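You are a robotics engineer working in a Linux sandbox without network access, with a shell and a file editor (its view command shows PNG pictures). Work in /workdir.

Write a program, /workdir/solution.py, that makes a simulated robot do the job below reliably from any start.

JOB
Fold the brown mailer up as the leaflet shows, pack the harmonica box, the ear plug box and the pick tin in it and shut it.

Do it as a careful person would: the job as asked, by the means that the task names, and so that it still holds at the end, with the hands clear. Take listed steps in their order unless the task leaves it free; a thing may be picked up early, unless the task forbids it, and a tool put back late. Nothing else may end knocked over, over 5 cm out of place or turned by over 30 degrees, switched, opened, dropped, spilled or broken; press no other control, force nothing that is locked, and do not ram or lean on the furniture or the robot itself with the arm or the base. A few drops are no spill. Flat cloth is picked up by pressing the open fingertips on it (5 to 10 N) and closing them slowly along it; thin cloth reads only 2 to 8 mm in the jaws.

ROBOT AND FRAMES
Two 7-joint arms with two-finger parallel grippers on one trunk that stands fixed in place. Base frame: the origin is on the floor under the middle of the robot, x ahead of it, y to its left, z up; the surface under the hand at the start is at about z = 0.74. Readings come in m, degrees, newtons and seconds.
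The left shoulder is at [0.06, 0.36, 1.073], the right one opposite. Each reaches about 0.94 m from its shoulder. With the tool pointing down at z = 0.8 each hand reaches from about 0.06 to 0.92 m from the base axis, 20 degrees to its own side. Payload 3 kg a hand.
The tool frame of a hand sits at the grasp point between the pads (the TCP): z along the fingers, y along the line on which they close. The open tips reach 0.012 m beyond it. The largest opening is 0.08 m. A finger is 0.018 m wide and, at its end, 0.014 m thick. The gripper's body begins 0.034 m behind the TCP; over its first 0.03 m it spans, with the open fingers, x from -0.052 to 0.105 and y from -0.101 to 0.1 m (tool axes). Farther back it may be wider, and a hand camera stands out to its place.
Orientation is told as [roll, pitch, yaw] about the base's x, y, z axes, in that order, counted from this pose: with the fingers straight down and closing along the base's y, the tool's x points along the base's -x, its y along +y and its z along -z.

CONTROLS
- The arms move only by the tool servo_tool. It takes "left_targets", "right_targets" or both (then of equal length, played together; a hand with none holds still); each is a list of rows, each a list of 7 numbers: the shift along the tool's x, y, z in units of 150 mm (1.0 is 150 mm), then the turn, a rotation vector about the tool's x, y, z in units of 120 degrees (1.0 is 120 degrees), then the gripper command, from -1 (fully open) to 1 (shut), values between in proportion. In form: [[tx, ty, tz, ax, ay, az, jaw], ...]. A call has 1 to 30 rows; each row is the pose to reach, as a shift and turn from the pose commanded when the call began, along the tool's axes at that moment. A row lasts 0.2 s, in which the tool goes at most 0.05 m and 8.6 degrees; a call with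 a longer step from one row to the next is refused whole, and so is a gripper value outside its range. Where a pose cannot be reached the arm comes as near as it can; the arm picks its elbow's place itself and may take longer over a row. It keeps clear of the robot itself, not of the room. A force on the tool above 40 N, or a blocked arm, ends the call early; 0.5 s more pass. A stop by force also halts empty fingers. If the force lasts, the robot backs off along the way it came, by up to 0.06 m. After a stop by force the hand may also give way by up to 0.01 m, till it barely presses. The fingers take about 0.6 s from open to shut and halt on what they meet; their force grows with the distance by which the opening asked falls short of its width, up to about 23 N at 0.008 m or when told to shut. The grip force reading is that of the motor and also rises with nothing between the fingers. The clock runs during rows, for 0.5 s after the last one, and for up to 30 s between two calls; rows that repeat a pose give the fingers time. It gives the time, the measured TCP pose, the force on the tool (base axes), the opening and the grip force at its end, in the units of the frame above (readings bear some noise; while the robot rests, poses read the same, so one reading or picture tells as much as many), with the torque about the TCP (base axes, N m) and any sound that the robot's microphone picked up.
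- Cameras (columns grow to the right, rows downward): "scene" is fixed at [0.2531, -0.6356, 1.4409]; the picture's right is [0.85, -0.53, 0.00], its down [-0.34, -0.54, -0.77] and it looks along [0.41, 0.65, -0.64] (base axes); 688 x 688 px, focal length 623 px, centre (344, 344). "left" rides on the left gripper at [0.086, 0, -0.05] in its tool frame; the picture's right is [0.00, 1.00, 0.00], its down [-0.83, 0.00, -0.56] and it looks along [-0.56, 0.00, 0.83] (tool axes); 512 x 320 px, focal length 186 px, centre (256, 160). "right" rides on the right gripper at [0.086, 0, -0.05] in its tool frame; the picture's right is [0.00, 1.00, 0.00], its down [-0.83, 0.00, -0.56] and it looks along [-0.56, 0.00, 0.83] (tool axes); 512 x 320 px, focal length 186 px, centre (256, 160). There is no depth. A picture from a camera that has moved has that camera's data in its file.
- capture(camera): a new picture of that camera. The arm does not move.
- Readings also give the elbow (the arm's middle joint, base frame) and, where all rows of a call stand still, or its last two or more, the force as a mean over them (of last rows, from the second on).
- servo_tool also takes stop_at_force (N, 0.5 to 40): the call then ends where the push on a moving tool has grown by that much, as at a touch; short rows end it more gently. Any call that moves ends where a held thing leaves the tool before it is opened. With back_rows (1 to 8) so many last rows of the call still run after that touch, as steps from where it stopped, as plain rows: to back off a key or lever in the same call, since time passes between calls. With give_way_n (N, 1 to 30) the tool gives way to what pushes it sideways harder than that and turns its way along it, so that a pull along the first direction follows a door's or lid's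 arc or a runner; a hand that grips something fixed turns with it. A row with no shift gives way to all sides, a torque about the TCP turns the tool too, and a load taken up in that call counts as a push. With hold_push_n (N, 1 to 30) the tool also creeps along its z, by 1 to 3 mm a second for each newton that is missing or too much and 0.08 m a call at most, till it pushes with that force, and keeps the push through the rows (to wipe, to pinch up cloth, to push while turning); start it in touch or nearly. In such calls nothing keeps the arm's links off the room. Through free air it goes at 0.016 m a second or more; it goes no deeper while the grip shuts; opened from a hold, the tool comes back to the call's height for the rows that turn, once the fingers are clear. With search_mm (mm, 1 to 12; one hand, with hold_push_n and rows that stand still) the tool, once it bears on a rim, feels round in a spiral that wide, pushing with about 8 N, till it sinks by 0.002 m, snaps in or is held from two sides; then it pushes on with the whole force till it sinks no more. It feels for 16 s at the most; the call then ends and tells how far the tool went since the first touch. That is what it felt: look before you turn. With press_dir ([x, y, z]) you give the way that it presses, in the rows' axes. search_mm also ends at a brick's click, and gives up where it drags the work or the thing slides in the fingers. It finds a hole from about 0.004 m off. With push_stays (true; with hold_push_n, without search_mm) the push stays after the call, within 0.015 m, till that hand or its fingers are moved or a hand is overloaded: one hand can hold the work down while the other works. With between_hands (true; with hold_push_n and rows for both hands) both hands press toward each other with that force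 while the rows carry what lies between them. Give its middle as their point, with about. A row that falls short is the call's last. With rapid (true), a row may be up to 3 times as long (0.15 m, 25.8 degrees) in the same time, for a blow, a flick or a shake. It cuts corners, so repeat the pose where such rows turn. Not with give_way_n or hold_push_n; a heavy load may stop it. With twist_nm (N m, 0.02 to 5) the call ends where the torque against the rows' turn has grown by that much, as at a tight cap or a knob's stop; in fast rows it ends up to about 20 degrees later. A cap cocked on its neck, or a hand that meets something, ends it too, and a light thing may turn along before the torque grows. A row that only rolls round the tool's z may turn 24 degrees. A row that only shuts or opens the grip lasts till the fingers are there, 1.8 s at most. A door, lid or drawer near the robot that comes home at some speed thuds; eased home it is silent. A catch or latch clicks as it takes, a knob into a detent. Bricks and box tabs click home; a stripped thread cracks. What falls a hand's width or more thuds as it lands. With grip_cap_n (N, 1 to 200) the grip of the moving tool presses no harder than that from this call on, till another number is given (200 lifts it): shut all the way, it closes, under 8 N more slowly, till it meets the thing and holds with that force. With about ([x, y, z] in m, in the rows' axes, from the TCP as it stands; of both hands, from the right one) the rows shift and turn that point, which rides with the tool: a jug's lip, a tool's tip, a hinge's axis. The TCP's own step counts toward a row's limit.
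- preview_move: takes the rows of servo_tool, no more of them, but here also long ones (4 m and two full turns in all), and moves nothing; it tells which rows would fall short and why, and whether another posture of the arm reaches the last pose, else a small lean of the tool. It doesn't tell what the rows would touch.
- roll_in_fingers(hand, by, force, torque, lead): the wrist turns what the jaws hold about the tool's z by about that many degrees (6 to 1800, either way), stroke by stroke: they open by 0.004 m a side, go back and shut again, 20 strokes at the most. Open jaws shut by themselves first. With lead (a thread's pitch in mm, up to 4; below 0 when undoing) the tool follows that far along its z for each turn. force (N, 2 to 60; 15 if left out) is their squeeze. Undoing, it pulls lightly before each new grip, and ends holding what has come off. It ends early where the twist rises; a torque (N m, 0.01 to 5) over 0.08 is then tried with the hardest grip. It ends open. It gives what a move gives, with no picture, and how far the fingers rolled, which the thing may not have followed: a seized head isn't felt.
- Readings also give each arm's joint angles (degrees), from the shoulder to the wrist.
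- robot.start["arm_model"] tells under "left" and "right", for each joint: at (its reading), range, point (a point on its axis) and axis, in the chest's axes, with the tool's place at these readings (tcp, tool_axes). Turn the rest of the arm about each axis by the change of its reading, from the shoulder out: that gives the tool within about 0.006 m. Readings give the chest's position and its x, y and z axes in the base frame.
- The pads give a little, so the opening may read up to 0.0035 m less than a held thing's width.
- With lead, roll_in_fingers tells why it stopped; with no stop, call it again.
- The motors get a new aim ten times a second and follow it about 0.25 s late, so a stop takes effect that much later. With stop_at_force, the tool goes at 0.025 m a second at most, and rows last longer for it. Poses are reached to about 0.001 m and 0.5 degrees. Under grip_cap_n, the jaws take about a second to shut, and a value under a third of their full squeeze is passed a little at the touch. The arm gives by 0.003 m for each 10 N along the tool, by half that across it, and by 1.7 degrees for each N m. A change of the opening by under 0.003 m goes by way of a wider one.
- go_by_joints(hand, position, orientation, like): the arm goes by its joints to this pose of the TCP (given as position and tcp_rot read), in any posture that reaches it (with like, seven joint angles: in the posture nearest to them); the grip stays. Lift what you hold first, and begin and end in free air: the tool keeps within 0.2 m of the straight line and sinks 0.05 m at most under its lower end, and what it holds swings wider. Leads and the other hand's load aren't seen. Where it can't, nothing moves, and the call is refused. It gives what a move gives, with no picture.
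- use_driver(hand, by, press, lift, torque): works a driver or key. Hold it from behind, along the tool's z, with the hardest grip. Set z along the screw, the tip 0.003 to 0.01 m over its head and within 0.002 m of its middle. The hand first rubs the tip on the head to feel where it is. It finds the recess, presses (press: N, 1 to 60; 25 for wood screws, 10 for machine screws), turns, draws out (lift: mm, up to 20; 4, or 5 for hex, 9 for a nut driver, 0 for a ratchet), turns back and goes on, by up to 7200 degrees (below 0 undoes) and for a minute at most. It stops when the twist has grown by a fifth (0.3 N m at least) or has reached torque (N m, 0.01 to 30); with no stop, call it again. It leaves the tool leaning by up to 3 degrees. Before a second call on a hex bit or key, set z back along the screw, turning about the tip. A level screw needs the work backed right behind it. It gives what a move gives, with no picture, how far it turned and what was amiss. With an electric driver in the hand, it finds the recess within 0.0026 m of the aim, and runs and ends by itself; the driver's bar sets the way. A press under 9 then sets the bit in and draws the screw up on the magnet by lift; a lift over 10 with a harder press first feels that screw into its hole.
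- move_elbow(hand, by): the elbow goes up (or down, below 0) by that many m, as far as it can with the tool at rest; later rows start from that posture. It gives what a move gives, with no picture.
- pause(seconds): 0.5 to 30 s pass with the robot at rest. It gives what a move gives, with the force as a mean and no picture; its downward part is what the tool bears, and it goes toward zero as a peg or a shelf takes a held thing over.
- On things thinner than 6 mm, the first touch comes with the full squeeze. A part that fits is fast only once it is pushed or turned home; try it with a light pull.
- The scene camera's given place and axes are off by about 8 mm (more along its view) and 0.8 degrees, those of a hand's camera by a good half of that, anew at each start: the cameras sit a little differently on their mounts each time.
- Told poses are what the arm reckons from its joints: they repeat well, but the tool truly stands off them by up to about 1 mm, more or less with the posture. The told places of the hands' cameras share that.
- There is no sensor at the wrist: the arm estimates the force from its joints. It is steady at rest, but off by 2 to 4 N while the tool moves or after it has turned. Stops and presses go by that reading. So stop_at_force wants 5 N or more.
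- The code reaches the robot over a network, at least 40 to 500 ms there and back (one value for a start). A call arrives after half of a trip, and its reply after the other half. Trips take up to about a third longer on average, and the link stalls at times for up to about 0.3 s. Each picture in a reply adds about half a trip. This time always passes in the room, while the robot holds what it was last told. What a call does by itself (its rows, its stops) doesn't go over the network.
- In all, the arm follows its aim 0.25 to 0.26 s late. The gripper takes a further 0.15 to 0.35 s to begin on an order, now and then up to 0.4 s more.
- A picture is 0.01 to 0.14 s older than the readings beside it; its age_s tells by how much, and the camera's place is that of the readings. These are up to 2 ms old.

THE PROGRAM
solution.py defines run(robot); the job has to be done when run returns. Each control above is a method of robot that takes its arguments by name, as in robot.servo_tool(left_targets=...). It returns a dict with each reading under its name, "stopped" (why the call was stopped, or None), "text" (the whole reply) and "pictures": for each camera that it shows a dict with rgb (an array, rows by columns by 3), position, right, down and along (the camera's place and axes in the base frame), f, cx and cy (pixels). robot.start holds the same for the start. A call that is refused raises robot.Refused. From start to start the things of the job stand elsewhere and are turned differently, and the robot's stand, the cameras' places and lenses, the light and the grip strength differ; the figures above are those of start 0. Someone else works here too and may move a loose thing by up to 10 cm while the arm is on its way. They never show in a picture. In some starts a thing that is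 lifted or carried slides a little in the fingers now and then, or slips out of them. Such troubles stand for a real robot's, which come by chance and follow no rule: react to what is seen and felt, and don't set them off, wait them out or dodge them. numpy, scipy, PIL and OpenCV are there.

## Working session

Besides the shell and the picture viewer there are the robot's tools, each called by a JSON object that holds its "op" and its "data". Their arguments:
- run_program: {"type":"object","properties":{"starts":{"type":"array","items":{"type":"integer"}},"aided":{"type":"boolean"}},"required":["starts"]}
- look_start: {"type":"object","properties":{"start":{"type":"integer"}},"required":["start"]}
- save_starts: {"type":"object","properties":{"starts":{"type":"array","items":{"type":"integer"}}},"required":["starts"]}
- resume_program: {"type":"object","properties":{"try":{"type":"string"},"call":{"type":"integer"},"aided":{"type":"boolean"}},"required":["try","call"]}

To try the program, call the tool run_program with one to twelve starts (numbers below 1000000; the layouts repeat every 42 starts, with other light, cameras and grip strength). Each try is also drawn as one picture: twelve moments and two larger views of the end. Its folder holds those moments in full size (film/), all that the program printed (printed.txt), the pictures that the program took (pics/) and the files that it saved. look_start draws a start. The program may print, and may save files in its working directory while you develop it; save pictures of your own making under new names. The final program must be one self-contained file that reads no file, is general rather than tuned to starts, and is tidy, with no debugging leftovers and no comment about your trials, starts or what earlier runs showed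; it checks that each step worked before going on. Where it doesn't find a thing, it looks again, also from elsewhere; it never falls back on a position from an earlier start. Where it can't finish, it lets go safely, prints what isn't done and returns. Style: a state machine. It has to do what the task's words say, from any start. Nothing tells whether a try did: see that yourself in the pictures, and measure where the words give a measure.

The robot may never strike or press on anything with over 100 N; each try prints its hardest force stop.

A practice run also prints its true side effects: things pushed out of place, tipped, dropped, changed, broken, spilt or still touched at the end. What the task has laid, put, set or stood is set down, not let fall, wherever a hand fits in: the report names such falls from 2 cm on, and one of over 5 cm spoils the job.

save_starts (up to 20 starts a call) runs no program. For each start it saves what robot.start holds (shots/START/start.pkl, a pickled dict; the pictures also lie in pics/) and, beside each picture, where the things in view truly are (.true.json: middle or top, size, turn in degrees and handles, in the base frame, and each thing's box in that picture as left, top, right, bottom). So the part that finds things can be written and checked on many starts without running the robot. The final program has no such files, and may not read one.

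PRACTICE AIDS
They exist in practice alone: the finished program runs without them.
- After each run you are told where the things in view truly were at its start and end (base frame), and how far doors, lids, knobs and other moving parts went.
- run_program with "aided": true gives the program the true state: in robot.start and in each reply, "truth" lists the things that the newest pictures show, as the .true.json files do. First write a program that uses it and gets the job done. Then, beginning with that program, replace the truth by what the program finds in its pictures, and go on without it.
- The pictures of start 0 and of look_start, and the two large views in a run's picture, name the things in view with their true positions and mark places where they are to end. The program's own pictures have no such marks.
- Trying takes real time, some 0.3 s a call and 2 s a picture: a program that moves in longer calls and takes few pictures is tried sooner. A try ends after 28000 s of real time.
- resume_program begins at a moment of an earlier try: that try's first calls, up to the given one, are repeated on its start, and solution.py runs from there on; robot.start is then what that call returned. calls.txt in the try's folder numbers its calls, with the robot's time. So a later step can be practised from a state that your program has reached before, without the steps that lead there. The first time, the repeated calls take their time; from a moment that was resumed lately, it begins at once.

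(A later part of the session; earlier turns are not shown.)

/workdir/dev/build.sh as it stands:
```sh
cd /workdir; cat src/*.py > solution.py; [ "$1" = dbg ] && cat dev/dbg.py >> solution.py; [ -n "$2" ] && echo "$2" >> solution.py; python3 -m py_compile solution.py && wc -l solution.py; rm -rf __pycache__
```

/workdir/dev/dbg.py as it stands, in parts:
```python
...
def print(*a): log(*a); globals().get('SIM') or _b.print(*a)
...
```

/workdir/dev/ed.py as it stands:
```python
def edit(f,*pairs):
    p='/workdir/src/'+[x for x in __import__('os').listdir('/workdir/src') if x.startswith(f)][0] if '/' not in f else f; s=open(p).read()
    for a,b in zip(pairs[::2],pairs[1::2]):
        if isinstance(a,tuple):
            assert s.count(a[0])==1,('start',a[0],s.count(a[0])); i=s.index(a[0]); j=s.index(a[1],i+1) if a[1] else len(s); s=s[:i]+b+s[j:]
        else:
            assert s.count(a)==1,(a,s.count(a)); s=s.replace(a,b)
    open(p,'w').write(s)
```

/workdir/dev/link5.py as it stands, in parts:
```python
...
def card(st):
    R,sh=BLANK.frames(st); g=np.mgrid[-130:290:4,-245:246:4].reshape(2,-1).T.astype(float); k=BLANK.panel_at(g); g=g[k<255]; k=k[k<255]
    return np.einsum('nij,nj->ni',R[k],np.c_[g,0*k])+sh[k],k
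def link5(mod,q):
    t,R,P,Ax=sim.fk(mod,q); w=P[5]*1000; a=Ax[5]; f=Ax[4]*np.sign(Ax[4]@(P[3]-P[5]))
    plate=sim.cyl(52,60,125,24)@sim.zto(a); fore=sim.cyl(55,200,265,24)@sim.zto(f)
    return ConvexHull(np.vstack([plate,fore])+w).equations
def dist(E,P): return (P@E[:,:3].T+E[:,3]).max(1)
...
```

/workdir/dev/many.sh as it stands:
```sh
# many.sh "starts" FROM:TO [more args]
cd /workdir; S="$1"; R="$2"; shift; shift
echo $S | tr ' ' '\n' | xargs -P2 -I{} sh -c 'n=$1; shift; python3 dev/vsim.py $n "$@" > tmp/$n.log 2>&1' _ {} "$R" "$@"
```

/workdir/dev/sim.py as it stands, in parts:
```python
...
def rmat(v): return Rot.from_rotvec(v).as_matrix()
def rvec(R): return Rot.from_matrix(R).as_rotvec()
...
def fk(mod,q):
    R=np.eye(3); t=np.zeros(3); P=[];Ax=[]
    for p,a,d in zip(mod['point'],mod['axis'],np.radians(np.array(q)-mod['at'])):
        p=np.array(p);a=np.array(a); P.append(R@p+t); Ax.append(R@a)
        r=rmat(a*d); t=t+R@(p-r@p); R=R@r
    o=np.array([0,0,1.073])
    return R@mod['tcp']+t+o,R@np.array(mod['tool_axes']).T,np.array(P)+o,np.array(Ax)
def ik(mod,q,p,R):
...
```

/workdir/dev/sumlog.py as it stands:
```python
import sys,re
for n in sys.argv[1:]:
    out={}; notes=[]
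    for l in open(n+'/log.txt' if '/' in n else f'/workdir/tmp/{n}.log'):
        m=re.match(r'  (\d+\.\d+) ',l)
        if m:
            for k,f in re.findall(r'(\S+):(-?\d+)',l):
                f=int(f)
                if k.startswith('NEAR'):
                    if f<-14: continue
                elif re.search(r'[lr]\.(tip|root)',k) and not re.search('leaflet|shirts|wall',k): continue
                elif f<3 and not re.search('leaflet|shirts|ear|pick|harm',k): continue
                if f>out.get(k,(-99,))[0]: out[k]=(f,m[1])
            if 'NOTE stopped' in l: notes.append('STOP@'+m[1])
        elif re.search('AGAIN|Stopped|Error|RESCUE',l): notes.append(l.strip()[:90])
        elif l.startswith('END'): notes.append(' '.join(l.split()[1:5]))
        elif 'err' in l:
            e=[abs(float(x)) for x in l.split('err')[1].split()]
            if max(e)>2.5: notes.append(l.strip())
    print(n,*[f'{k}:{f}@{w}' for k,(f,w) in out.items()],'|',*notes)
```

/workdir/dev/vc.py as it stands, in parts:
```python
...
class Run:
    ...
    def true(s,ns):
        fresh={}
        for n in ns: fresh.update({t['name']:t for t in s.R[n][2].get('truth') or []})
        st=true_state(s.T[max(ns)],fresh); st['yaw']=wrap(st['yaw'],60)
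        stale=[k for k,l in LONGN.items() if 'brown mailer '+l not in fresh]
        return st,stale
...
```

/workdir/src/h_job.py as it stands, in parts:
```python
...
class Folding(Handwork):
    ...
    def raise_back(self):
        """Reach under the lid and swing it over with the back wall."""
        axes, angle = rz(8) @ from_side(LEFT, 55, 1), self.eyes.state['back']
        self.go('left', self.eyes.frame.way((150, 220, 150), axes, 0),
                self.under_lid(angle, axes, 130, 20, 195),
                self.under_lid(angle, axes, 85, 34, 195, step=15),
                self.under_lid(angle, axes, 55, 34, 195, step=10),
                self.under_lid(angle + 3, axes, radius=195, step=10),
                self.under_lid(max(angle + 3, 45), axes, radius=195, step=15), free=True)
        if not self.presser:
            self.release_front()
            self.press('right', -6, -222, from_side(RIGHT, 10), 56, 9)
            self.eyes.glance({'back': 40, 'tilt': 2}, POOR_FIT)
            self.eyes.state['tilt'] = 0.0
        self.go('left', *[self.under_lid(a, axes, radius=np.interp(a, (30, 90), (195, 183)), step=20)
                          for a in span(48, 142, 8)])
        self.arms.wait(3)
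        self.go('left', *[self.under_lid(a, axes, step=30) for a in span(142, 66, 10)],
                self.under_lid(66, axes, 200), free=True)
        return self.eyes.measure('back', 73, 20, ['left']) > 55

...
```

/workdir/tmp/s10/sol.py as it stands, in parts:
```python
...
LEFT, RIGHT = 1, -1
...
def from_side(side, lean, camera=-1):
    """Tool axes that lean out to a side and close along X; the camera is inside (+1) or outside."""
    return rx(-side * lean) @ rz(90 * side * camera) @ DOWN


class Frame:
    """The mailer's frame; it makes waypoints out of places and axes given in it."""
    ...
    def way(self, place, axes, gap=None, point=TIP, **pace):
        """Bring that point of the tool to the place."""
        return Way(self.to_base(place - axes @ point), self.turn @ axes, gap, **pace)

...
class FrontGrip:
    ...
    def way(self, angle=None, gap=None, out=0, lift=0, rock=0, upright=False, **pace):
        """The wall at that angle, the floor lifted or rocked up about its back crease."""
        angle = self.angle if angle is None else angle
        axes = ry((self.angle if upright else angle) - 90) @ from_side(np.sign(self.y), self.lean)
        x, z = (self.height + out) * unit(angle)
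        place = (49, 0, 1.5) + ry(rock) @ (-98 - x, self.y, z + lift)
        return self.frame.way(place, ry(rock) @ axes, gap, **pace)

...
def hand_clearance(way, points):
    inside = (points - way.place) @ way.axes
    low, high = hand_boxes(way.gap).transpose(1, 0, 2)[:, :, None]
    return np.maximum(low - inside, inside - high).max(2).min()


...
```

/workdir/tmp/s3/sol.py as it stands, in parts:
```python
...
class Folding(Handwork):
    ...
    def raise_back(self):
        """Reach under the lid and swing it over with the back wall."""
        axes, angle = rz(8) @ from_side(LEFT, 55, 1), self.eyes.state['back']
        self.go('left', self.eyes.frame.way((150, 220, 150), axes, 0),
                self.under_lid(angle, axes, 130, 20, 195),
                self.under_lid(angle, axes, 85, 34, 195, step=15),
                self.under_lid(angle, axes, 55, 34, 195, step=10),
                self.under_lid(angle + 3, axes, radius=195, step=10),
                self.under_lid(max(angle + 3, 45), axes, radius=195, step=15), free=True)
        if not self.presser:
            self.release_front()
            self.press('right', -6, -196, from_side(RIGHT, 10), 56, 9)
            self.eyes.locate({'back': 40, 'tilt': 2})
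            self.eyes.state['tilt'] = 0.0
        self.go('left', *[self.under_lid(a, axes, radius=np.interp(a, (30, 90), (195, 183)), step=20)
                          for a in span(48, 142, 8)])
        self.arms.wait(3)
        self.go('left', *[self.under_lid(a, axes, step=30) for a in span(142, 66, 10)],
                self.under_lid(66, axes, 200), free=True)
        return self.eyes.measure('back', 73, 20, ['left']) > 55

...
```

View /workdir/v/a.png

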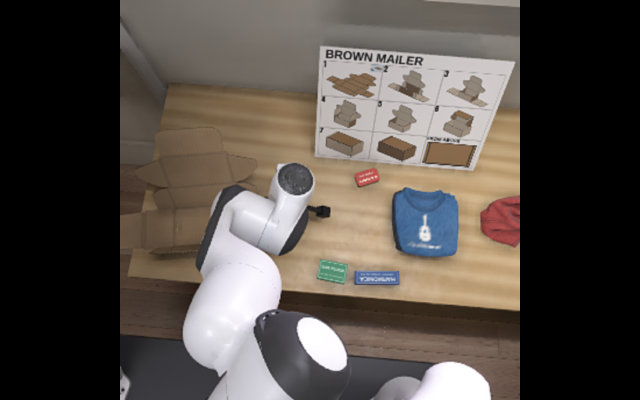

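```bash
cd /workdir && cat dev/link5.py dev/sweep2.py | cut -c1-330; grep -n "link5\|NEAR" dev/sim.py | cut -c1-260
```

```text
from vc import *
import sim
from scipy.spatial import ConvexHull
def card(st):
    R,sh=BLANK.frames(st); g=np.mgrid[-130:290:4,-245:246:4].reshape(2,-1).T.astype(float); k=BLANK.panel_at(g); g=g[k<255]; k=k[k<255]
    return np.einsum('nij,nj->ni',R[k],np.c_[g,0*k])+sh[k],k
def link5(mod,q):
    t,R,P,Ax=sim.fk(mod,q); w=P[5]*1000; a=Ax[5]; f=Ax[4]*np.sign(Ax[4]@(P[3]-P[5]))
    plate=sim.cyl(52,60,125,24)@sim.zto(a); fore=sim.cyl(55,200,265,24)@sim.zto(f)
    return ConvexHull(np.vstack([plate,fore])+w).equations
def dist(E,P): return (P@E[:,:3].T+E[:,3]).max(1)
if __name__=='__main__':
  for name,n in (('45',52),('47',87),('48',52),('51',52),('68',52)):
    r=Run('056_start'+name); mod=r.R[0][2]['arm_model']['right']; q=r.read[n]['right_joint angles']; st,_=r.true([n]); o=[]; E=link5(mod,q)
    for b in range(70,145,10):
        P,k=card({**st,'back':b,'tilt':0}); d=dist(E,P); i=d.argmin(); o.append(f"{b}:{d[i]:.0f}/{NAMES[k[i]][-4:]}")
    print(name,*o)
"""kinematic replay of a stand-in path at other work places"""
import sys; sys.path.insert(0,'/workdir/dev')
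from sim import *
import re
def setup(start=29):
    mod=tools.start(start)['arm_model']; P=pickle.load(open(f'/workdir/tmp/s{start}/path.pkl','rb'))
    L=[l for l in open(f'/workdir/tmp/{start}.log') if re.match(r'  5\.\d+ .*\|',l)][-1]; c0=np.array([*map(float,L.split('|')[1].split()[:2]),0])/1000
    return mod,P,c0
def replay(mod,P,c0,x,y,a,stages,psi={'left':None,'right':None},q=None,verbose=False):
    Q=rmat([0,0,np.radians(a)]); T=lambda p,R:(Q@(p-c0)+[x/1000,y/1000,0],Q@R); P=[r for r in P if r[0] in stages]
    if q is None:
        q={'left':np.array(mod['left']['at'],float),'right':np.array([-48,-45,70,139,45,68,-96.])}
        for h,sd in(('left',1),('right',-1)):
            p,R=T(*P[0][1][h]); t0,Ra,_,_=fk(mod[h],q[h]); w=rvec(R@Ra.T)
            for u in np.linspace(0,1,20): q[h],_=ik(mod[h],q[h],t0+(p-t0)*u,rmat(w*u)@Ra)
            if psi[h] is not None: q[h]=with_swivel(mod[h],q[h],p,R,sd,psi[h])
    last={h:None for h in q}; res={}
    for st,c,_ in P:
        r=res.setdefault(st,dict(near=(60,''),E=0,j6=99,mg=(99,''))); moved=False
        for h in q:
            if last[h] is not None and np.linalg.norm(c[h][0]-last[h][0])+.2*np.abs(c[h][1]-last[h][1]).max()<.015: continue
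            last[h]=c[h]; moved=True; q[h],e=ik(mod[h],q[h],*T(*c[h])); rg=np.array(mod[h]['range']); m=np.minimum(q[h]-rg[:,0],rg[:,1]-q[h])
            if e>r['E']: r['E']=e; r['Eh']=h[0]
            r['mg']=min(r['mg'],(m.min(),f'{h[0]}{m.argmin()+1}')); r['j6']=min(r['j6'],q[h][5])
        if moved: r['near']=min(r['near'],clearance(mod,q))
    o=''
    for st,r in res.items():
        t=(f" N{r['near'][1]}{r['near'][0]:.0f}" if r['near'][0]<13 else '')+(f" E{r['Eh']}{r['E']*1000:.0f}" if r['E']>.002 else '')+(f" {r['mg'][1]}m{r['mg'][0]:.0f}" if r['mg'][0]<5 else '')
        if t: o+=f' [{st}]'+t
    return o+f" psi {swivel(mod['left'],q['left'],1):.0f} {swivel(mod['right'],q['right'],-1):.0f}"
if __name__=='__main__':
    mod,P,c0=setup(); a,b=map(int,sys.argv[1].split(':'))
    for pose in eval(sys.argv[2]):
        for pl,pr in eval(sys.argv[3]) if len(sys.argv)>3 else [(None,None)]:
            print(pose,pl,pr,replay(mod,P,c0,*pose,range(a,b+1),{'left':pl,'right':pr}),flush=True)
185:        if s.near[0]<22: r['contacts']+=f' NEAR-{s.near[1]}:{-s.near[0]:.0f}'
```

```bash
cd /workdir && cat dev/vc.py dev/vt.py | cut -c1-220 | head -50; cat > tmp/q.py <<'EOF'
from link5 import *
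for name,n in (('45',52),('48',52),('51',52),('68',52)):
    r=Run('056_start'+name); mod=r.R[0][2]['arm_model']['right']; q0=np.array(r.read[n]['right_joint angles']); st,_=r.true([n]); o=[]
    for y,lean in ((-196,10),(-222,10),(-196,18),(-196,25),(-170,25),(-170,32)):
        w=Frame(st['x'],st['y'],st['yaw']).way((-6,y,3),from_side(RIGHT,lean)); t0,Ra,_,_=sim.fk(mod,q0); v=sim.rvec(w.axes@Ra.T); q=q0.copy()
        for u in np.linspace(0,1,10): q,e=sim.ik(mod,q,t0+(w.place/1000-t0)*u,sim.rmat(v*u)@Ra)
        E=link5(mod,q); d=min(dist(E,card({**st,'back':b,'tilt':0})[0]).min() for b in range(70,160,10))
        dh=min(hand_clearance(w._replace(gap=56),(lambda P:P[P[:,2]>752])(card({**st,'back':b,'tilt':0})[0])) for b in range(70,160,10))
        o.append(f"({y},{lean}) l5 {d:.0f} hand {dh:.0f} j6 {q[5]:.0f} j5 {q[4]:.0f}")
    print(name,*o,sep=' | ')
EOF
dev/py tmp/q.py 2>&1 | tail -5
```

```text
# offline vision cases from vis.pkl
import os; os.environ.setdefault('UPTO','i')
from vt import *
from functools import lru_cache
def stream(p):
    out=[]
    with open(p,'rb') as f:
        while True:
            try: out.append(pickle.load(f))
            except EOFError: return out
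class Run:
    def __init__(s,name):
        s.name=name; s.dir=glob.glob('/workdir/runs/'+name)[0]; s.R=recs(s.dir); s.cases=stream(s.dir+'/vis.pkl')
        fs=[f for f in sorted(glob.glob(s.dir+'/pics/*.png')) if not os.path.basename(f).startswith('000')]
        s.caps=[i for i,(n,k,r) in enumerate(s.R) if n=='capture']; s.F=dict(zip(s.caps,fs[len(fs)-len(s.caps):])); s._v={}
        s.read=[]; last={}; s.T=[]; T={}
        for n,k,r in s.R: last={**last,**r}; s.read.append(last); T={**T,**{t['name']:t for t in r.get('truth') or []}}; s.T.append(T)
    def view(s,n):
        if n not in s._v: v=View(s.R[n][1]['camera'],loadpic(s.F[n]),hands_of(s.read[n])); v.n=n; s._v[n]=v
        return s._v[n]
    def views(s,c): return [s.view(n) for n,_,_ in c['views']]
    def true(s,ns):
        fresh={}
        for n in ns: fresh.update({t['name']:t for t in s.R[n][2].get('truth') or []})
        st=true_state(s.T[max(ns)],fresh); st['yaw']=wrap(st['yaw'],60)
        stale=[k for k,l in LONGN.items() if 'brown mailer '+l not in fresh]
        return st,stale
    def locs(s): return [c for c in s.cases if c['kind']=='loc']
RUNS=['056_start45','056_start47','056_start48','056_start51','056_start68','056_start73']
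import sys,os,time; sys.path.insert(0,'/workdir/dev')
os.environ['OPENBLAS_NUM_THREADS']='1'
from tools import *
import tools
np.set_printoptions(precision=2,suppress=True,linewidth=200)
def src(upto='z'): return ''.join(open(f).read() for f in sorted(glob.glob('/workdir/src/*.py')) if os.path.basename(f)[0]<=upto)
exec(compile(src(os.environ.get('UPTO','d')),'sol','exec'))
LONGN={'front':'front wall','back':'back wall','lid':'lid','flap':'tuck flap'}
for h in HANDS: LONGN.update({h+' front ear':h+' front ear',h+' back ear':h+' back ear',h+' wing':h+' lid wing',h+' outer':h+' outer wall',h+' top':h+' wall top',h+' inner':h+' inner wall'})
def zero(): return {**{k:0. for k in POSE+NAMES[1:]+MOUNTS},'mount doubt':MOUNT_DOUBT}
def hands_of(r): return {h:(np.array(r[h+'_position'])*1000,Rotation.from_euler('xyz',r[h+'_tcp_rot'],degrees=True).as_matrix()@DOWN,r[h+'_grip_width']*1000) for h in HANDS}
def true_state(T,fresh=None):
    s=zero(); m=T['brown mailer']; s.update(x=m['centre'][0]*1000,y=m['centre'][1]*1000,yaw=wrap(m['yaw']+90),tilt=m['tilt'])
    for k,n in LONGN.items():
        if 'brown mailer '+n in T: s[k]=T['brown mailer '+n]['now']
    P=[];Q=[]
    for k,n in LONGN.items():
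        t=(fresh or T).get('brown mailer '+n)
        if t:
            z=dict(s,x=0,y=0,yaw=0); R,sh=BLANK.frames(z); i=NAMES.index(k); p=R[i]@[*np.mean(PANELS[k].crease,0),0]+sh[i]
            if 'ear' not in k and 'wing' not in k and p[2]<750: P.append(complex(*p[:2])); Q.append(complex(*t['pivot'][:2])*1000)
45 | (-196,10) l5 37 hand 18 j6 42 j5 69 | (-222,10) l5 56 hand 41 j6 41 j5 70 | (-196,18) l5 47 hand 26 j6 38 j5 79 | (-196,25) l5 54 hand 31 j6 36 j5 89 | (-170,25) l5 38 hand 13 j6 37 j5 87 | (-170,32) l5 50 hand 16 j6 37 j5 98
48 | (-196,10) l5 10 hand 18 j6 36 j5 77 | (-222,10) l5 23 hand 41 j6 35 j5 79 | (-196,18) l5 22 hand 26 j6 37 j5 88 | (-196,25) l5 40 hand 31 j6 40 j5 96 | (-170,25) l5 27 hand 13 j6 39 j5 95 | (-170,32) l5 49 hand 16 j6 43 j5 103
51 | (-196,10) l5 26 hand 18 j6 43 j5 72 | (-222,10) l5 40 hand 41 j6 42 j5 73 | (-196,18) l5 33 hand 26 j6 41 j5 81 | (-196,25) l5 46 hand 31 j6 41 j5 90 | (-170,25) l5 32 hand 13 j6 41 j5 89 | (-170,32) l5 49 hand 16 j6 42 j5 97
68 | (-196,10) l5 20 hand 18 j6 41 j5 79 | (-222,10) l5 40 hand 41 j6 40 j5 81 | (-196,18) l5 33 hand 26 j6 40 j5 90 | (-196,25) l5 43 hand 31 j6 42 j5 99 | (-170,25) l5 26 hand 13 j6 41 j5 98 | (-170,32) l5 43 hand 16 j6 44 j5 106
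```

```bash
cd /workdir && dev/py -c "
from ed import edit
edit('h_','from_side(RIGHT, 10), 56, 9)','from_side(RIGHT, 10), 58, 11)')" && grep -n "impratio\|noslip\|def __init__" dev/sim.py | cut -c1-300; (time timeout 560 sh dev/many.sh "10 31" 7:) 2>&1 | tail -3; python3 dev/sumlog.py 10 31 | cut -c1-1500
```

```text
74:    def __init__(s,start=1,pose=None,mu_f=0.6,mu_c=0.5,mu_t=0.55,kk=1.0,angles=None,lock=(),items=True,noslip=3):
112:        xml=f'''<mujoco><option timestep="0.002" integrator="implicitfast" cone="elliptic" impratio="5" noslip_iterations="{noslip}"/>
real	0m33.773s
user	1m6.542s
sys	0m0.140s
10 TF~l.body:20@7.8 | loc #12 q=0.08 v2 1.1s moved 5 9 -3 err 93.4 13.7 -23.4 loc #15 q=0.17 v3 27.0s moved -72 -74 15 err 9.3 -72.8 -3.8 Stopped at "raise the back wall": the mailer is not to be seen. FW=61 BW=54 LID=-1 TF=-1
31 TF~l.body:12@7.8 | loc #12 q=0.09 v2 1.0s moved 7 8 -4 err 141.0 25.8 -35.8 loc #15 q=0.13 v3 26.8s moved -98 -75 12 err 29.2 -60.4 -18.4 Stopped at "raise the back wall": the mailer is not to be seen. FW=59 BW=51 LID=-1 TF=1
```

```bash
cd /workdir && grep -A12 "^-- 7" tmp/10.log | cut -c1-200; sed -n 120,215p dev/sim.py | cut -c1-250
```

```text
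-- 7 raise the back wall #0
  7.1 #1 t=84 L-2 r3 FW=67 BW=24 | 490 264 -0 1
  7.2 #2 t=88 L-2 r2 BW=47 LID=3 TF~l.rootp:2 LW~l.body:0
  7.3 #3 t=90 l-2 R50 BW=44 | 492 262 -1 1 TF~l.rootp:1
  7.4 #4 t=92 l-2 R58  | 492 262 -1 2
  7.5 #5 t=95 l-2 R58[1 -0 25] FW=62 | 492 262 -1 1 TF~l.rootp:2 TF~l.tipp:1
  loc #7 q=0.45 v2 0.2s moved 1 -2 -1 err -1.4 -0.2 0.3
  7.6 #8 t=100 L-2 r58[0 1 27] BW=128 LID=6 | 462 265 6 0 TF~l.tipp:2 TF~l.rootp:5 LID~l.tipp:1
  7.7 #9 t=101 l-2 r58[-0 3 23] BW=118 | 433 264 13 0 LID~l.tipp:2
  7.8 #10 t=106 L-2 r58[-1 3 23] BW=55 LID=-1 | 403 257 20 0 LID~l.tipp:2 TF~l.rootp:8 TF~l.body:20
  loc #12 q=0.08 v2 1.1s moved 5 9 -3 err 93.4 13.7 -23.4
  7.9 #13 t=107 L-2 r58[-1 4 24]  | 405 259 19 0
  7.10 #15 t=108 L-2 r58[-0 4 22]  | 410 261 18 0
        for n,v in (angles or {}).items():
            i=s.names.index(n); v=v if isinstance(v,tuple) else (v,v/.6+14); d.qpos[s.qa[i]]=np.radians(v[0]); s.mx[i]=v[1]; s.rest[i]=.59*max(0,v[1]-14)
        for n in lock: d.eq_active[m.eq(n+'lock').id]=1
        s.cmd={h:[np.array(st[h+'_position']),R0.copy(),0.08] for h in('left','right')}; s.q={h:np.array(s.mod[h]['at']) for h in s.cmd}; s.cap={h:23 for h in s.cmd}
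        s.F={h:np.zeros(3) for h in s.cmd}; s.con={}; s.near=(60,''); s.sound=[]; s.frames=[]; s.fast=1; s.path=[]; s.stage=''; s.home=None
        s.hid={h:(m.body(h).id,m.jnt_dofadr[m.joint(h).id],m.jnt_qposadr[m.joint(h[0]+'p').id],m.jnt_dofadr[m.joint(h[0]+'p').id]) for h in s.cmd}
        for h,(b,v,_,_) in s.hid.items(): m.dof_damping[v:v+3]=130; m.dof_damping[v+3:v+6]=2
        s.gn=[m.geom(i).name for i in range(m.ngeom)]
        mujoco.mj_forward(m,d); s.play({},0.3); s.con={}; s.start=s.reply(); s.start['arm_model']=s.mod
    def play(s,tg,dur):
        m,d=s.m,s.d; n=max(1,int(round(dur/0.004))); a={h:[c[0].copy(),c[1].copy(),c[2]] for h,c in s.cmd.items()}
        qs={}; dq=np.zeros(3); f6=np.zeros(6)
        for h in s.cmd:
            t=tg.get(h,a[h]); q0=np.roll(Rot.from_matrix(a[h][1]).as_quat(),1); q1=np.roll(Rot.from_matrix(t[1]).as_quat(),1)
            qs[h]=(a[h][0],t[0]-a[h][0],q0,q1*np.sign(q0@q1)-q0,t[2]); s.cmd[h]=list(t)
            if h in tg or d.time==0:
                s.q[h],e=ik(s.mod[h],s.q[h],t[0],t[1])
                if e>2e-3: s.con[(h,'UNREACH')]=max(s.con.get((h,'UNREACH'),0),e*1000)
                _,_,P,Ax=fk(s.mod[h],s.q[h])
                for k,z in(('w',Ax[5]),('f',P[3]-P[5])):
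                    i=m.body(h[0]+k).mocapid[0]; d.mocap_pos[i]=P[5]; mujoco.mju_quatZ2Vec(d.mocap_quat[i],z/np.linalg.norm(z))
        if tg:
            s.path.append((s.stage,{h:(c[0].copy(),c[1].copy()) for h,c in s.cmd.items()},s.home)); s.home=None
            for h in tg:
                if s.q[h][5]<8: s.con[(h,'J6LOW')]=max(s.con.get((h,'J6LOW'),0),10-s.q[h][5])
        if tg: s.near=min(s.near,clearance(s.mod,s.q))
        for i in range(n):
            u=(i+1)/n
            for h,(p0,dp,q0,dqq,g) in qs.items():
                b,v,fq,fv=s.hid[h]; R=d.xmat[b].reshape(3,3); e=p0+dp*u-d.xpos[b]; z=R[:,2]
                F=e*[2000,1500,2700]; s.F[h]=-F+130*d.qvel[v:v+3]; q=q0+dqq*u; mujoco.mju_normalize4(q); mujoco.mju_subQuat(dq,q,d.xquat[b])
                d.qfrc_applied[v:v+3]=F; d.qfrc_applied[v+3:v+6]=34*dq
                d.qfrc_applied[fv:fv+2]=min(23,max(-s.cap[h],2900*((g if g>1e-4 else -.008)-d.qpos[fq]-d.qpos[fq+1])))
                m.dof_damping[fv:fv+2]=max(60,abs(d.qfrc_applied[fv])/0.067)
            if i%5==0:
                th=np.degrees(d.qpos[s.qa]); s.mx=np.maximum(s.mx,th)
                s.mx=np.maximum(s.mx,-th); rg=14+.41*np.maximum(0,s.mx-14); ri=14+.48*np.maximum(0,s.mx-14); s.rest=np.clip(s.rest,th-ri,th+ri)
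                d_=.545*th-s.rest; s.rest+=np.where((d_*th>0)&(np.abs(th)>20),d_,0)*.02/3*s.fast
                m.qpos_spring[s.qa]=np.radians(s.rest); m.jnt_stiffness[s.jid]=s.kk*s.L/170*np.interp(s.mx,[14,64,90,150],[.12,.09,.082,.075])/np.radians(rg)
                for k,sg in(('L',1),('R',-1)):
                    e=m.eq(k+'lock').id
                    if not d.eq_active[e]:
                        B=d.body(k+'I'); Z=d.body('base'); tip=(B.xpos+B.xmat.reshape(3,3)[:,1]*sg*.073-Z.xpos)@Z.xmat.reshape(3,3)
                        if tip[1]*sg>.074 and tip[1]*sg<.088 and tip[2]<.007 and max(f[2] for f in s.F.values())>14: d.eq_active[e]=1; s.sound.append('click')
                tot={}
                for j in range(d.ncon):
                    g1,g2=d.contact.geom[j]; k=tuple(sorted((s.gn[g1],s.gn[g2])))
                    if 'table' in k and '.' not in k[0]: continue
                    mujoco.mj_contactForce(m,d,j,f6); tot[k]=tot.get(k,0)+f6[0]
                for k,f in tot.items(): s.con[k]=max(s.con.get(k,0),f)
            mujoco.mj_step(m,d,2)
    def reply(s,stopped=None):
        d=s.d; r={'stopped':stopped,'text':'t: 0'+('\n'+stopped if stopped else '')+''.join('\nheard: '+x for x in s.sound),'t':d.time,'pictures':{}}
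        if s.sound: r['sound']='a click'
        s.sound=[]
        for h,(b,v,fq,fv) in s.hid.items():
            r[h+'_position']=d.xpos[b].round(4).tolist(); r[h+'_tcp_rot']=Rot.from_matrix(d.xmat[b].reshape(3,3)@R0).as_euler('xyz',degrees=True).round(2).tolist()
            r[h+'_wrist_force']=s.F[h].round(1).tolist(); r[h+'_grip_width']=d.qpos[fq]+d.qpos[fq+1]; r[h+'_joint angles']=s.q[h].round(1).tolist(); r[h+'_grasp_force']=max(0,-d.qfrc_applied[fv])
        R=d.body('base').xmat.reshape(3,3)
        T=[{'name':'brown mailer','centre':d.body('base').xpos.tolist(),'yaw':np.degrees(np.arctan2(R[1,0],R[0,0]))-90,'tilt':int(round(np.degrees(np.arccos(min(1,R[2,2])))))}]
        T+=[{'name':'brown mailer '+LONG[n],'now':float(np.degrees(d.qpos[a])),'pivot':d.body(n).xpos.tolist()} for n,a in zip(s.names,s.qa)]
        for n in ITEMS:
            if n in s.boxes:
                R=d.body(n).xmat.reshape(3,3); T.append({'name':n,'centre':d.body(n).xpos.tolist(),'yaw':np.degrees(np.arctan2(R[1,0],R[0,0])),'tilt':int(round(np.degrees(np.arccos(min(1,R[2,2])))))})
        r['truth']=T; r['contacts']=' '.join(f'{a}~{b}:{f:.0f}' for (a,b),f in s.con.items() if f>(.3 if '.' in a+b else 2) and not ('.tip' in a+b and f>9)); s.con={}
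        if s.near[0]<22: r['contacts']+=f' NEAR-{s.near[1]}:{-s.near[0]:.0f}'
        s.near=(60,'')
        return r
    def servo_tool(s,left_targets=None,right_targets=None,stop_at_force=None,grip_cap_n=None):
        P={h:np.array(x) for h,x in(('left',left_targets),('right',right_targets)) if x}; a={h:list(s.cmd[h]) for h in P}; F0=dict(s.F); stop=None
        if grip_cap_n:
            for h in P: s.cap[h]=min(23,grip_cap_n)
        for i in range(len(next(iter(P.values())))):
            tg={h:[a[h][0]+a[h][1]@x[i,:3]*.15,a[h][1]@rmat(np.radians(x[i,3:6]*120)),(1-x[i,6])*.04] for h,x in P.items()}
            mv=max(np.linalg.norm(tg[h][0]-s.cmd[h][0])+np.linalg.norm(rvec(tg[h][1].T@s.cmd[h][1])) for h in P); dg=max(abs(tg[h][2]-s.cmd[h][2]) for h in P)
            s.play(tg,max(0.2,dg/.08*.7) if mv<1e-6 else 0.2)
            for h in s.cmd:
                if np.linalg.norm(s.F[h])>40 or (stop_at_force and h in P and np.linalg.norm(s.F[h]-F0[h])>stop_at_force): stop=f'stopped in row {i+1} ({h} hand): force; commanded pose'
            if stop:
                for h in P: b=s.hid[h][0]; s.cmd[h][:2]=s.d.xpos[b].copy(),s.d.xmat[b].reshape(3,3).copy()
                break
        s.play({},0.3); return s.reply(stop)
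    def dump(s,f): pickle.dump((s.d.qpos.copy(),s.d.eq_active.copy(),s.d.time,s.mx,s.rest,s.cmd,s.q,s.cap,s.d.mocap_pos.copy(),s.d.mocap_quat.copy()),open(f,'wb'))
    def restore(s,f):
        s.d.qpos[:],s.d.eq_active[:],s.d.time,s.mx,s.rest,s.cmd,s.q,s.cap,s.d.mocap_pos[:],s.d.mocap_quat[:]=pickle.load(open(f,'rb'))
        mujoco.mj_forward(s.m,s.d); s.play({},0.1); s.con={}; s.start=s.reply(); s.start['arm_model']=s.mod
    def go_by_joints(s,hand,position,orientation,like):
        p=np.array(position); R=Rot.from_euler('xyz',orientation,degrees=True).as_matrix()@R0; q,e=ik(s.mod[hand],like,p,R); q0=s.q[hand].copy()
        for u in np.linspace(0,1,9)[1:]:
            s.q[hand]=q0+(q-q0)*u; s.play({hand:[*fk(s.mod[hand],s.q[hand])[:2],s.cmd[hand][2]]},.2)
        s.home=hand; s.play({hand:[p,R,s.cmd[hand][2]]},0.4); return s.reply()
    def pause(s,seconds): s.fast=seconds; s.play({},1); s.fast=1; return s.reply()
    def capture(s,camera): r=s.reply(); r['pictures']={camera:None}; return r
    def polys(s,skip=('fore',)):
        if not hasattr(s,'faces'):
            s.faces={n:(V,faces(V)) for n,V in {**s.meshes,**{n:box([0,0,0],h) for n,h in s.boxes.items()}}.items()}
```

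```bash
cd /workdir && sed -i 's/-6, -222, from_side/-6, -196, from_side/' src/h_job.py && python3 dev/vsim.py 10 7:7 | cut -c1-160; sed -i 's/-6, -196, from_side/-6, -222, from_side/' src/h_job.py; grep -A10 "^-- 7" tmp/3.log tmp/5.log| cut -c1-160 | grep "7\.[678]"
```

```text
-- 7 raise the back wall #0
  7.1 #1 t=84 L-2 r3 FW=67 BW=24 | 490 264 -0 1
  7.2 #2 t=88 L-2 r2 BW=47 LID=3 TF~l.rootp:2 LW~l.body:0
  7.3 #3 t=90 l-2 R50 BW=44 | 492 262 -1 1 TF~l.rootp:1
  7.4 #4 t=92 l-2 R58  | 492 262 -1 2
  7.5 #5 t=95 l-2 R58[1 -0 27] FW=61 | 492 262 -1 1 TF~l.rootp:1 TF~l.tipp:1
  loc #7 q=0.48 v2 0.2s moved 0 -2 -1 err -1.5 -0.1 0.5
  7.6 #8 t=100 L-2 r58[-0 0 27] BW=135 LID=7 | 488 262 -0 0 TF~l.tipp:2 TF~l.rootp:3
  7.7 #9 t=101 l-2 r58[-0 0 26]  | 487 262 -0 0 TF~l.tipp:1
  7.8 #10 t=106 L-2 r58[-0 -0 27] BW=64 LID=-0 | 486 262 0 0 TF~l.tipp:1 TF~l.rootp:1
  loc #12 q=0.62 v2 0.3s moved -4 -0 1 err 0.5 -0.6 -0.1
  meas BW=63 true 64
```

```bash
cd /workdir && for p in "2, -214" "-6, -214" "0, -222"; do sed -i "s/-6, -222, from_side/$p, from_side/" src/h_job.py && python3 dev/vsim.py 10 7:7 | grep "7\.[67]" | cut -c1-160; sed -i "s/$p, from_side/-6, -222, from_side/" src/h_job.py; done; grep -n "'I'" dev/sim.py | cut -c1-400 | head -3
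```

```text
  7.6 #8 t=100 L-2 r58[-1 0 27] BW=133 LID=6 | 480 263 2 0 TF~l.tipp:2 TF~l.rootp:3
  7.7 #9 t=101 l-2 r58[-1 0 27]  | 477 263 3 0 TF~l.tipp:1
  7.6 #8 t=100 L-2 r58[-0 0 26] BW=134 LID=7 | 487 263 0 0 TF~l.tipp:2 TF~l.rootp:4
  7.7 #9 t=101 l-2 r58[-0 0 26]  | 486 263 1 0 TF~l.tipp:1
  7.6 #8 t=100 L-2 r58[-0 1 28] BW=127 LID=6 | 457 265 8 0 TF~l.tipp:2 TF~l.rootp:5 LID~l.tipp:8
  7.7 #9 t=101 l-2 r58[-0 5 22] BW=115 | 426 263 15 0 LID~l.tipp:2
24:    PAN[n+'I']=(n+'T',(0,s*168.1),(s,0,0),92,m([(-46,168.1),(46,168.1),(43,239.3),(-43,239.3)]))
28:    LONG.update({n+'FE':w+' front ear',n+'BE':w+' back ear',n+'O':w+' outer wall',n+'T':w+' wall top',n+'I':w+' inner wall',n+'W':w+' lid wing'})
162:                        B=d.body(k+'I'); Z=d.body('base'); tip=(B.xpos+B.xmat.reshape(3,3)[:,1]*sg*.073-Z.xpos)@Z.xmat.reshape(3,3)
```

```bash
cd /workdir && dev/py dev/link5.py
```

```text
45 70:122/ ear 80:122/ ear 90:98/flap 100:61/flap 110:34/flap 120:32/flap 130:34/flap 140:55/flap
47 70:123/ ear 80:123/ ear 90:102/flap 100:66/flap 110:38/flap 120:35/flap 130:39/flap 140:55/flap
48 70:94/flap 80:62/flap 90:33/flap 100:20/flap 110:9/flap 120:9/flap 130:44/flap 140:81/flap
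51 70:121/ ear 80:104/flap 90:64/flap 100:32/flap 110:23/flap 120:19/flap 130:28/flap 140:65/flap
68 70:122/ ear 80:88/flap 90:52/flap 100:28/flap 110:20/flap 120:13/flap 130:34/flap 140:71/flap
```

```bash
cd /workdir && dev/py -c "
from ed import edit
edit('/workdir/dev/vsim.py',\"sorted(glob.glob('/workdir/src/*.py')))+open\",\"sorted(glob.glob('/workdir/src/*.py'))).replace('-6, -222','-6, -205')+open\")" ; (time timeout 560 sh dev/many.sh "10 31" 7:) 2>&1 | tail -3; python3 dev/sumlog.py 10 31 | cut -c1-1500
```

```text
real	1m29.495s
user	2m55.523s
sys	0m0.197s
10 LT~l.body:28@14.17 RT~r.body:22@15.21 | STOP@25.1 FW=85 BW=89 LID=91 TF=88
31 LT~l.body:28@14.18 RT~r.body:25@15.22 right~J6LOW:15@20.5 | STOP@25.1 FW=85 BW=89 LID=91 TF=88
```

```bash
cd /workdir && grep -A14 "^-- 25" tmp/10.log | cut -c1-200; grep -c . tmp/10.log; sh dev/build.sh dbg
```

```text
-- 25 press the lid shut #228
  25.1 #229 t=434 L60 r60 FW=80 TF=99 LFE=141 | 479 197 85 0 NOTE stopped in row 5 (left hand): force; commanded pose
  25.2 #230 t=439 L60[0 2 16] r60 LID=90 TF=89 LFE=126 LBE=102
  25.3 #231 t=443 l60[-2 3 14] R60 FW=89 LID=92 LFE=138 LBE=106 LW=116 FW~r.tipm:3 FW~r.tipp:3 NEAR-tip/tip:-18
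  25.4 #232 t=444 l60[-3 2 14] r60  | 479 198 84 0 FW~r.tipp:3 FW~r.tipm:2 LID~l.tipp:7 LID~l.tipm:9
  25.5 #233 t=446 L60 r60 LFE=135 | 479 200 85 0 FW~r.tipp:3 FW~r.tipm:2 LID~l.tipp:6 LID~l.tipm:8 NEAR-tip/tip:-20
  25.6 #234 t=448 l60 R60 FW=85 LW=112 FW~r.tipm:1
  loc #236 q=0.51 v2 0.3s moved 1 2 -0 err 0.3 -0.4 0.0
  meas FW=86 true 85
  meas LID=91 true 91
The mailer is folded, packed and shut.
END FW=85 BW=89 LID=91 TF=88 LFE=133 LBE=105 LW=112 LO=86 LT=84 LI=99 RFE=89 RBE=89 RW=90 RO=90 RT=83 RI=96
253
1648 solution.py
```

{"op": "run_program", "data": {"starts": [115,116,93,106,87,89,90,107,98,104,114,85], "aided": true}}

```text
start 115: the program ran to its end; ended at 197 s after 71 calls; force stops 6, the hardest at 45 N; side effects: panel door lever is still touched; picture: runs/057_start115/film.png
truly, at the start (base frame, m): brown mailer middle [0.488, 0.137, 0.741], turned 23.0 degrees; harmonica box middle [0.409, -0.128, 0.751], turned -129.0 degrees; brown mailer inside top [0.486, 0.141, 0.743], turned 23.0 degrees; ear plug box middle [0.288, -0.165, 0.749], turned 75.0 degrees; pick tin middle [0.514, -0.09, 0.748], turned -52.0 degrees; mailer leaflet middle [0.699, -0.225, 0.873], turned -90.0 degrees; folded blue baby shirt middle [0.445, -0.295, 0.77], turned -89.0 degrees; brown mailer right inner wall middle [0.676, 0.215, 0.741], turned to 0.0 degrees (shut 90.0, open 0.0); brown mailer right wall top middle [0.64, 0.2, 0.741], turned to 0.0 degrees (shut 90.0, open 0.0); folded grey baby shirt middle [0.453, -0.292, 0.75], turned -91.0 degrees; brown mailer right outer wall middle [0.603, 0.185, 0.741], turned to -0.0 degrees (shut 90.0, open 0.0); brown mailer right back ear middle [0.554, 0.255, 0.741], turned to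 0.0 degrees (shut 90.0, open 0.0); brown mailer right front ear middle [0.619, 0.1, 0.741], turned to -0.0 degrees (shut 90.0, open 0.0); brown mailer right lid wing middle [0.519, 0.332, 0.741], turned to 0.0 degrees (shut 90.0, open 0.0); brown mailer back wall middle [0.455, 0.216, 0.741], turned to -0.0 degrees (shut 90.0, open 0.0); brown mailer front wall middle [0.521, 0.058, 0.741], turned to -0.0 degrees (shut 90.0, open 0.0)
truly, at the end (base frame, m): brown mailer middle [0.47, 0.294, 0.763], turned -97.0 degrees; harmonica box middle [0.409, -0.128, 0.751], turned -129.0 degrees; brown mailer inside top [0.474, 0.293, 0.763], turned -97.0 degrees; ear plug box middle [0.288, -0.165, 0.749], turned 75.0 degrees; pick tin middle [0.496, -0.14, 0.748], turned -62.0 degrees; brown mailer right front ear middle [0.411, 0.194, 0.82], turned to 0.0 degrees (shut 90.0, open 0.0); door lever middle [0.821, 0.611, 1.021], turned to -0.0 degrees (shut 0.0, open 40.0); brown mailer front wall middle [0.424, 0.3, 0.821], turned to 61.6 degrees (shut 90.0, open 0.0); brown mailer left lid wing middle [0.645, 0.376, 0.742], turned to 0.8 degrees (shut 90.0, open 0.0); brown mailer right outer wall middle [0.454, 0.17, 0.763], turned to 0.1 degrees (shut 90.0, open 0.0); brown mailer right wall top middle [0.449, 0.13, 0.763], turned to -0.0 degrees (shut 90.0, open 0.0); brown mailer left back ear middle [0.562, 0.389, 0.742], turned to 0.7 degrees (shut 90.0, open 0.0); brown mailer left inner wall middle [0.496, 0.496, 0.764], turned to 0.0 degrees (shut 90.0, open 0.0); brown mailer left front ear middle [0.438, 0.405, 0.82], turned to -0.0 degrees (shut 90.0, open 0.0); brown mailer left wall top middle [0.491, 0.457, 0.764], turned to 0.0 degrees (shut 90.0, open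 0.0); brown mailer right inner wall middle [0.444, 0.092, 0.763], turned to -0.0 degrees (shut 90.0, open 0.0)
truly, parts that move: brown mailer right inner wall turns from 90 (shut) to 0 (open) degrees: 0 at the start, 0 to 0 on the way, -0 at the end; brown mailer right wall top turns from 90 (shut) to 0 (open) degrees: 0 at the start, 0 to 0 on the way, -0 at the end; brown mailer right outer wall turns from 90 (shut) to 0 (open) degrees: -0 at the start, -0 to 0.3 on the way, 0.1 at the end; brown mailer right back ear turns from 90 (shut) to 0 (open) degrees: 0 at the start, 0 to 0.3 on the way, 0.3 at the end; brown mailer right front ear turns from 90 (shut) to 0 (open) degrees: -0 at the start, -0 to -0 on the way, 0 at the end; brown mailer right lid wing turns from 90 (shut) to 0 (open) degrees: 0 at the start, 0 to 0 on the way, 0 at the end; brown mailer back wall turns from 90 (shut) to 0 (open) degrees: -0 at the start, -0 to 61.7 on the way, 25.8 at the end; brown mailer front wall turns from 90 (shut) to 0 (open) degrees: -0 at the start, -0 to 117.3 on the way, 61.6 at the end
Stopped at "raise the back wall": a hand is blocked.
Not done: raise the back wall, set the back wall, fold the right front ear, fold the right back ear, fold the left front ear, fold the left back ear, straighten the back wall, roll in the left wall, roll in the right wall, fold the right wing, fold the left wing, open the lid, turn the box, pack the ear plug box, pack the pick tin, pack the harmonica box, bring the lid over, tuck the flap in, press the lid shut

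start 116: the program ran to its end; ended at 140 s after 58 calls; force stops 6, the hardest at 45 N; side effects: panel door lever is still touched; picture: runs/057_start116/film.png
truly, at the start (base frame, m): brown mailer middle [0.415, 0.131, 0.741], turned -96.0 degrees; harmonica box middle [0.486, -0.18, 0.751], turned 37.0 degrees; brown mailer inside top [0.419, 0.13, 0.743], turned -96.0 degrees; ear plug box middle [0.336, -0.177, 0.749], turned -118.0 degrees; pick tin middle [0.52, -0.065, 0.748], turned -165.0 degrees; brown mailer left back ear middle [0.511, 0.227, 0.741], turned to 0.0 degrees (shut 90.0, open 0.0); brown mailer left outer wall middle [0.429, 0.255, 0.741], turned to -0.0 degrees (shut 90.0, open 0.0); brown mailer left wall top middle [0.434, 0.295, 0.741], turned to 0.0 degrees (shut 90.0, open 0.0); brown mailer left inner wall middle [0.438, 0.333, 0.741], turned to 0.0 degrees (shut 90.0, open 0.0); brown mailer back wall middle [0.5, 0.121, 0.741], turned to -0.0 degrees (shut 90.0, open 0.0); brown mailer left lid wing middle [0.594, 0.215, 0.741], turned to 0.0 degrees (shut 90.0, open 0.0); brown mailer left front ear middle [0.344, 0.246, 0.741], turned to -0.0 degrees (shut 90.0, open 0.0); folded blue baby shirt middle [0.445, -0.345, 0.77], turned -89.0 degrees; brown mailer lid middle [0.584, 0.112, 0.741], turned to -0.0 degrees (shut 90.0, open 0.0); folded grey baby shirt middle [0.453, -0.342, 0.75], turned -91.0 degrees; brown mailer front wall middle [0.331, 0.14, 0.741], turned to -0.0 degrees (shut 90.0, open 0.0)
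truly, at the end (base frame, m): brown mailer middle [0.456, 0.246, 0.763], turned -96.0 degrees; harmonica box middle [0.486, -0.18, 0.751], turned 37.0 degrees; brown mailer inside top [0.46, 0.246, 0.763], turned -96.0 degrees; ear plug box middle [0.336, -0.177, 0.749], turned -118.0 degrees; pick tin middle [0.52, -0.065, 0.748], turned -165.0 degrees; brown mailer right front ear middle [0.399, 0.146, 0.819], turned to 0.0 degrees (shut 90.0, open 0.0); brown mailer front wall middle [0.411, 0.252, 0.821], turned to 61.9 degrees (shut 90.0, open 0.0); door lever middle [0.822, 0.561, 1.021], turned to -0.0 degrees (shut 0.0, open 40.0); brown mailer left lid wing middle [0.63, 0.331, 0.742], turned to 1.0 degrees (shut 90.0, open 0.0); brown mailer right outer wall middle [0.442, 0.122, 0.763], turned to 0.0 degrees (shut 90.0, open 0.0); brown mailer right wall top middle [0.437, 0.083, 0.763], turned to -0.0 degrees (shut 90.0, open 0.0); brown mailer left back ear middle [0.546, 0.343, 0.742], turned to 0.7 degrees (shut 90.0, open 0.0); brown mailer left front ear middle [0.423, 0.357, 0.819], turned to 0.0 degrees (shut 90.0, open 0.0); brown mailer right inner wall middle [0.433, 0.044, 0.763], turned to -0.0 degrees (shut 90.0, open 0.0); brown mailer left inner wall middle [0.479, 0.449, 0.764], turned to -0.0 degrees (shut 90.0, open 0.0); brown mailer left wall top middle [0.475, 0.41, 0.763], turned to -0.0 degrees (shut 90.0, open 0.0)
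truly, parts that move: brown mailer left back ear turns from 90 (shut) to 0 (open) degrees: 0 at the start, 0 to 0.7 on the way, 0.7 at the end; brown mailer left outer wall turns from 90 (shut) to 0 (open) degrees: -0 at the start, -0 to 0.6 on the way, 0.2 at the end; brown mailer left wall top turns from 90 (shut) to 0 (open) degrees: 0 at the start, 0 to 0 on the way, -0 at the end; brown mailer left inner wall turns from 90 (shut) to 0 (open) degrees: 0 at the start, 0 to 0 on the way, -0 at the end; brown mailer back wall turns from 90 (shut) to 0 (open) degrees: -0 at the start, -0 to 61.6 on the way, 25.7 at the end; brown mailer left lid wing turns from 90 (shut) to 0 (open) degrees: 0 at the start, 0 to 1.1 on the way, 1 at the end; brown mailer left front ear turns from 90 (shut) to 0 (open) degrees: -0 at the start, -0 to -0 on the way, 0 at the end; brown mailer lid turns from 90 (shut) to 0 (open) degrees: -0 at the start, -0 to 2 on the way, 0.1 at the end
Stopped at "raise the back wall": a hand is blocked.
Not done: raise the back wall, set the back wall, fold the right front ear, fold the right back ear, fold the left front ear, fold the left back ear, straighten the back wall, roll in the left wall, roll in the right wall, fold the right wing, fold the left wing, open the lid, turn the box, pack the ear plug box, pack the pick tin, pack the harmonica box, bring the lid over, tuck the flap in, press the lid shut

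start 93: the program ran to its end; ended at 677 s after 284 calls; force stops 0; side effects: none; picture: runs/057_start93/film.png
truly, at the start (base frame, m): brown mailer middle [0.57, 0.158, 0.741], turned -63.0 degrees; harmonica box middle [0.65, -0.136, 0.751], turned -178.0 degrees; brown mailer inside top [0.574, 0.16, 0.743], turned -63.0 degrees; ear plug box middle [0.527, -0.108, 0.749], turned 51.0 degrees; pick tin middle [0.755, -0.039, 0.748], turned -159.0 degrees; folded blue baby shirt middle [0.645, -0.295, 0.77], turned -89.0 degrees; folded grey baby shirt middle [0.653, -0.292, 0.75], turned -91.0 degrees; brown mailer left back ear middle [0.597, 0.291, 0.741], turned to 0.0 degrees (shut 90.0, open 0.0); brown mailer left lid wing middle [0.674, 0.327, 0.741], turned to 0.0 degrees (shut 90.0, open 0.0); brown mailer back wall middle [0.647, 0.197, 0.741], turned to -0.0 degrees (shut 90.0, open 0.0); brown mailer left outer wall middle [0.514, 0.27, 0.741], turned to -0.0 degrees (shut 90.0, open 0.0); brown mailer lid middle [0.722, 0.235, 0.741], turned to -0.0 degrees (shut 90.0, open 0.0); brown mailer left wall top middle [0.496, 0.306, 0.741], turned to 0.0 degrees (shut 90.0, open 0.0); brown mailer right inner wall middle [0.662, -0.024, 0.741], turned to 0.0 degrees (shut 90.0, open 0.0); brown mailer left inner wall middle [0.478, 0.34, 0.741], turned to 0.0 degrees (shut 90.0, open 0.0); brown mailer right front ear middle [0.543, 0.025, 0.741], turned to -0.0 degrees (shut 90.0, open 0.0)
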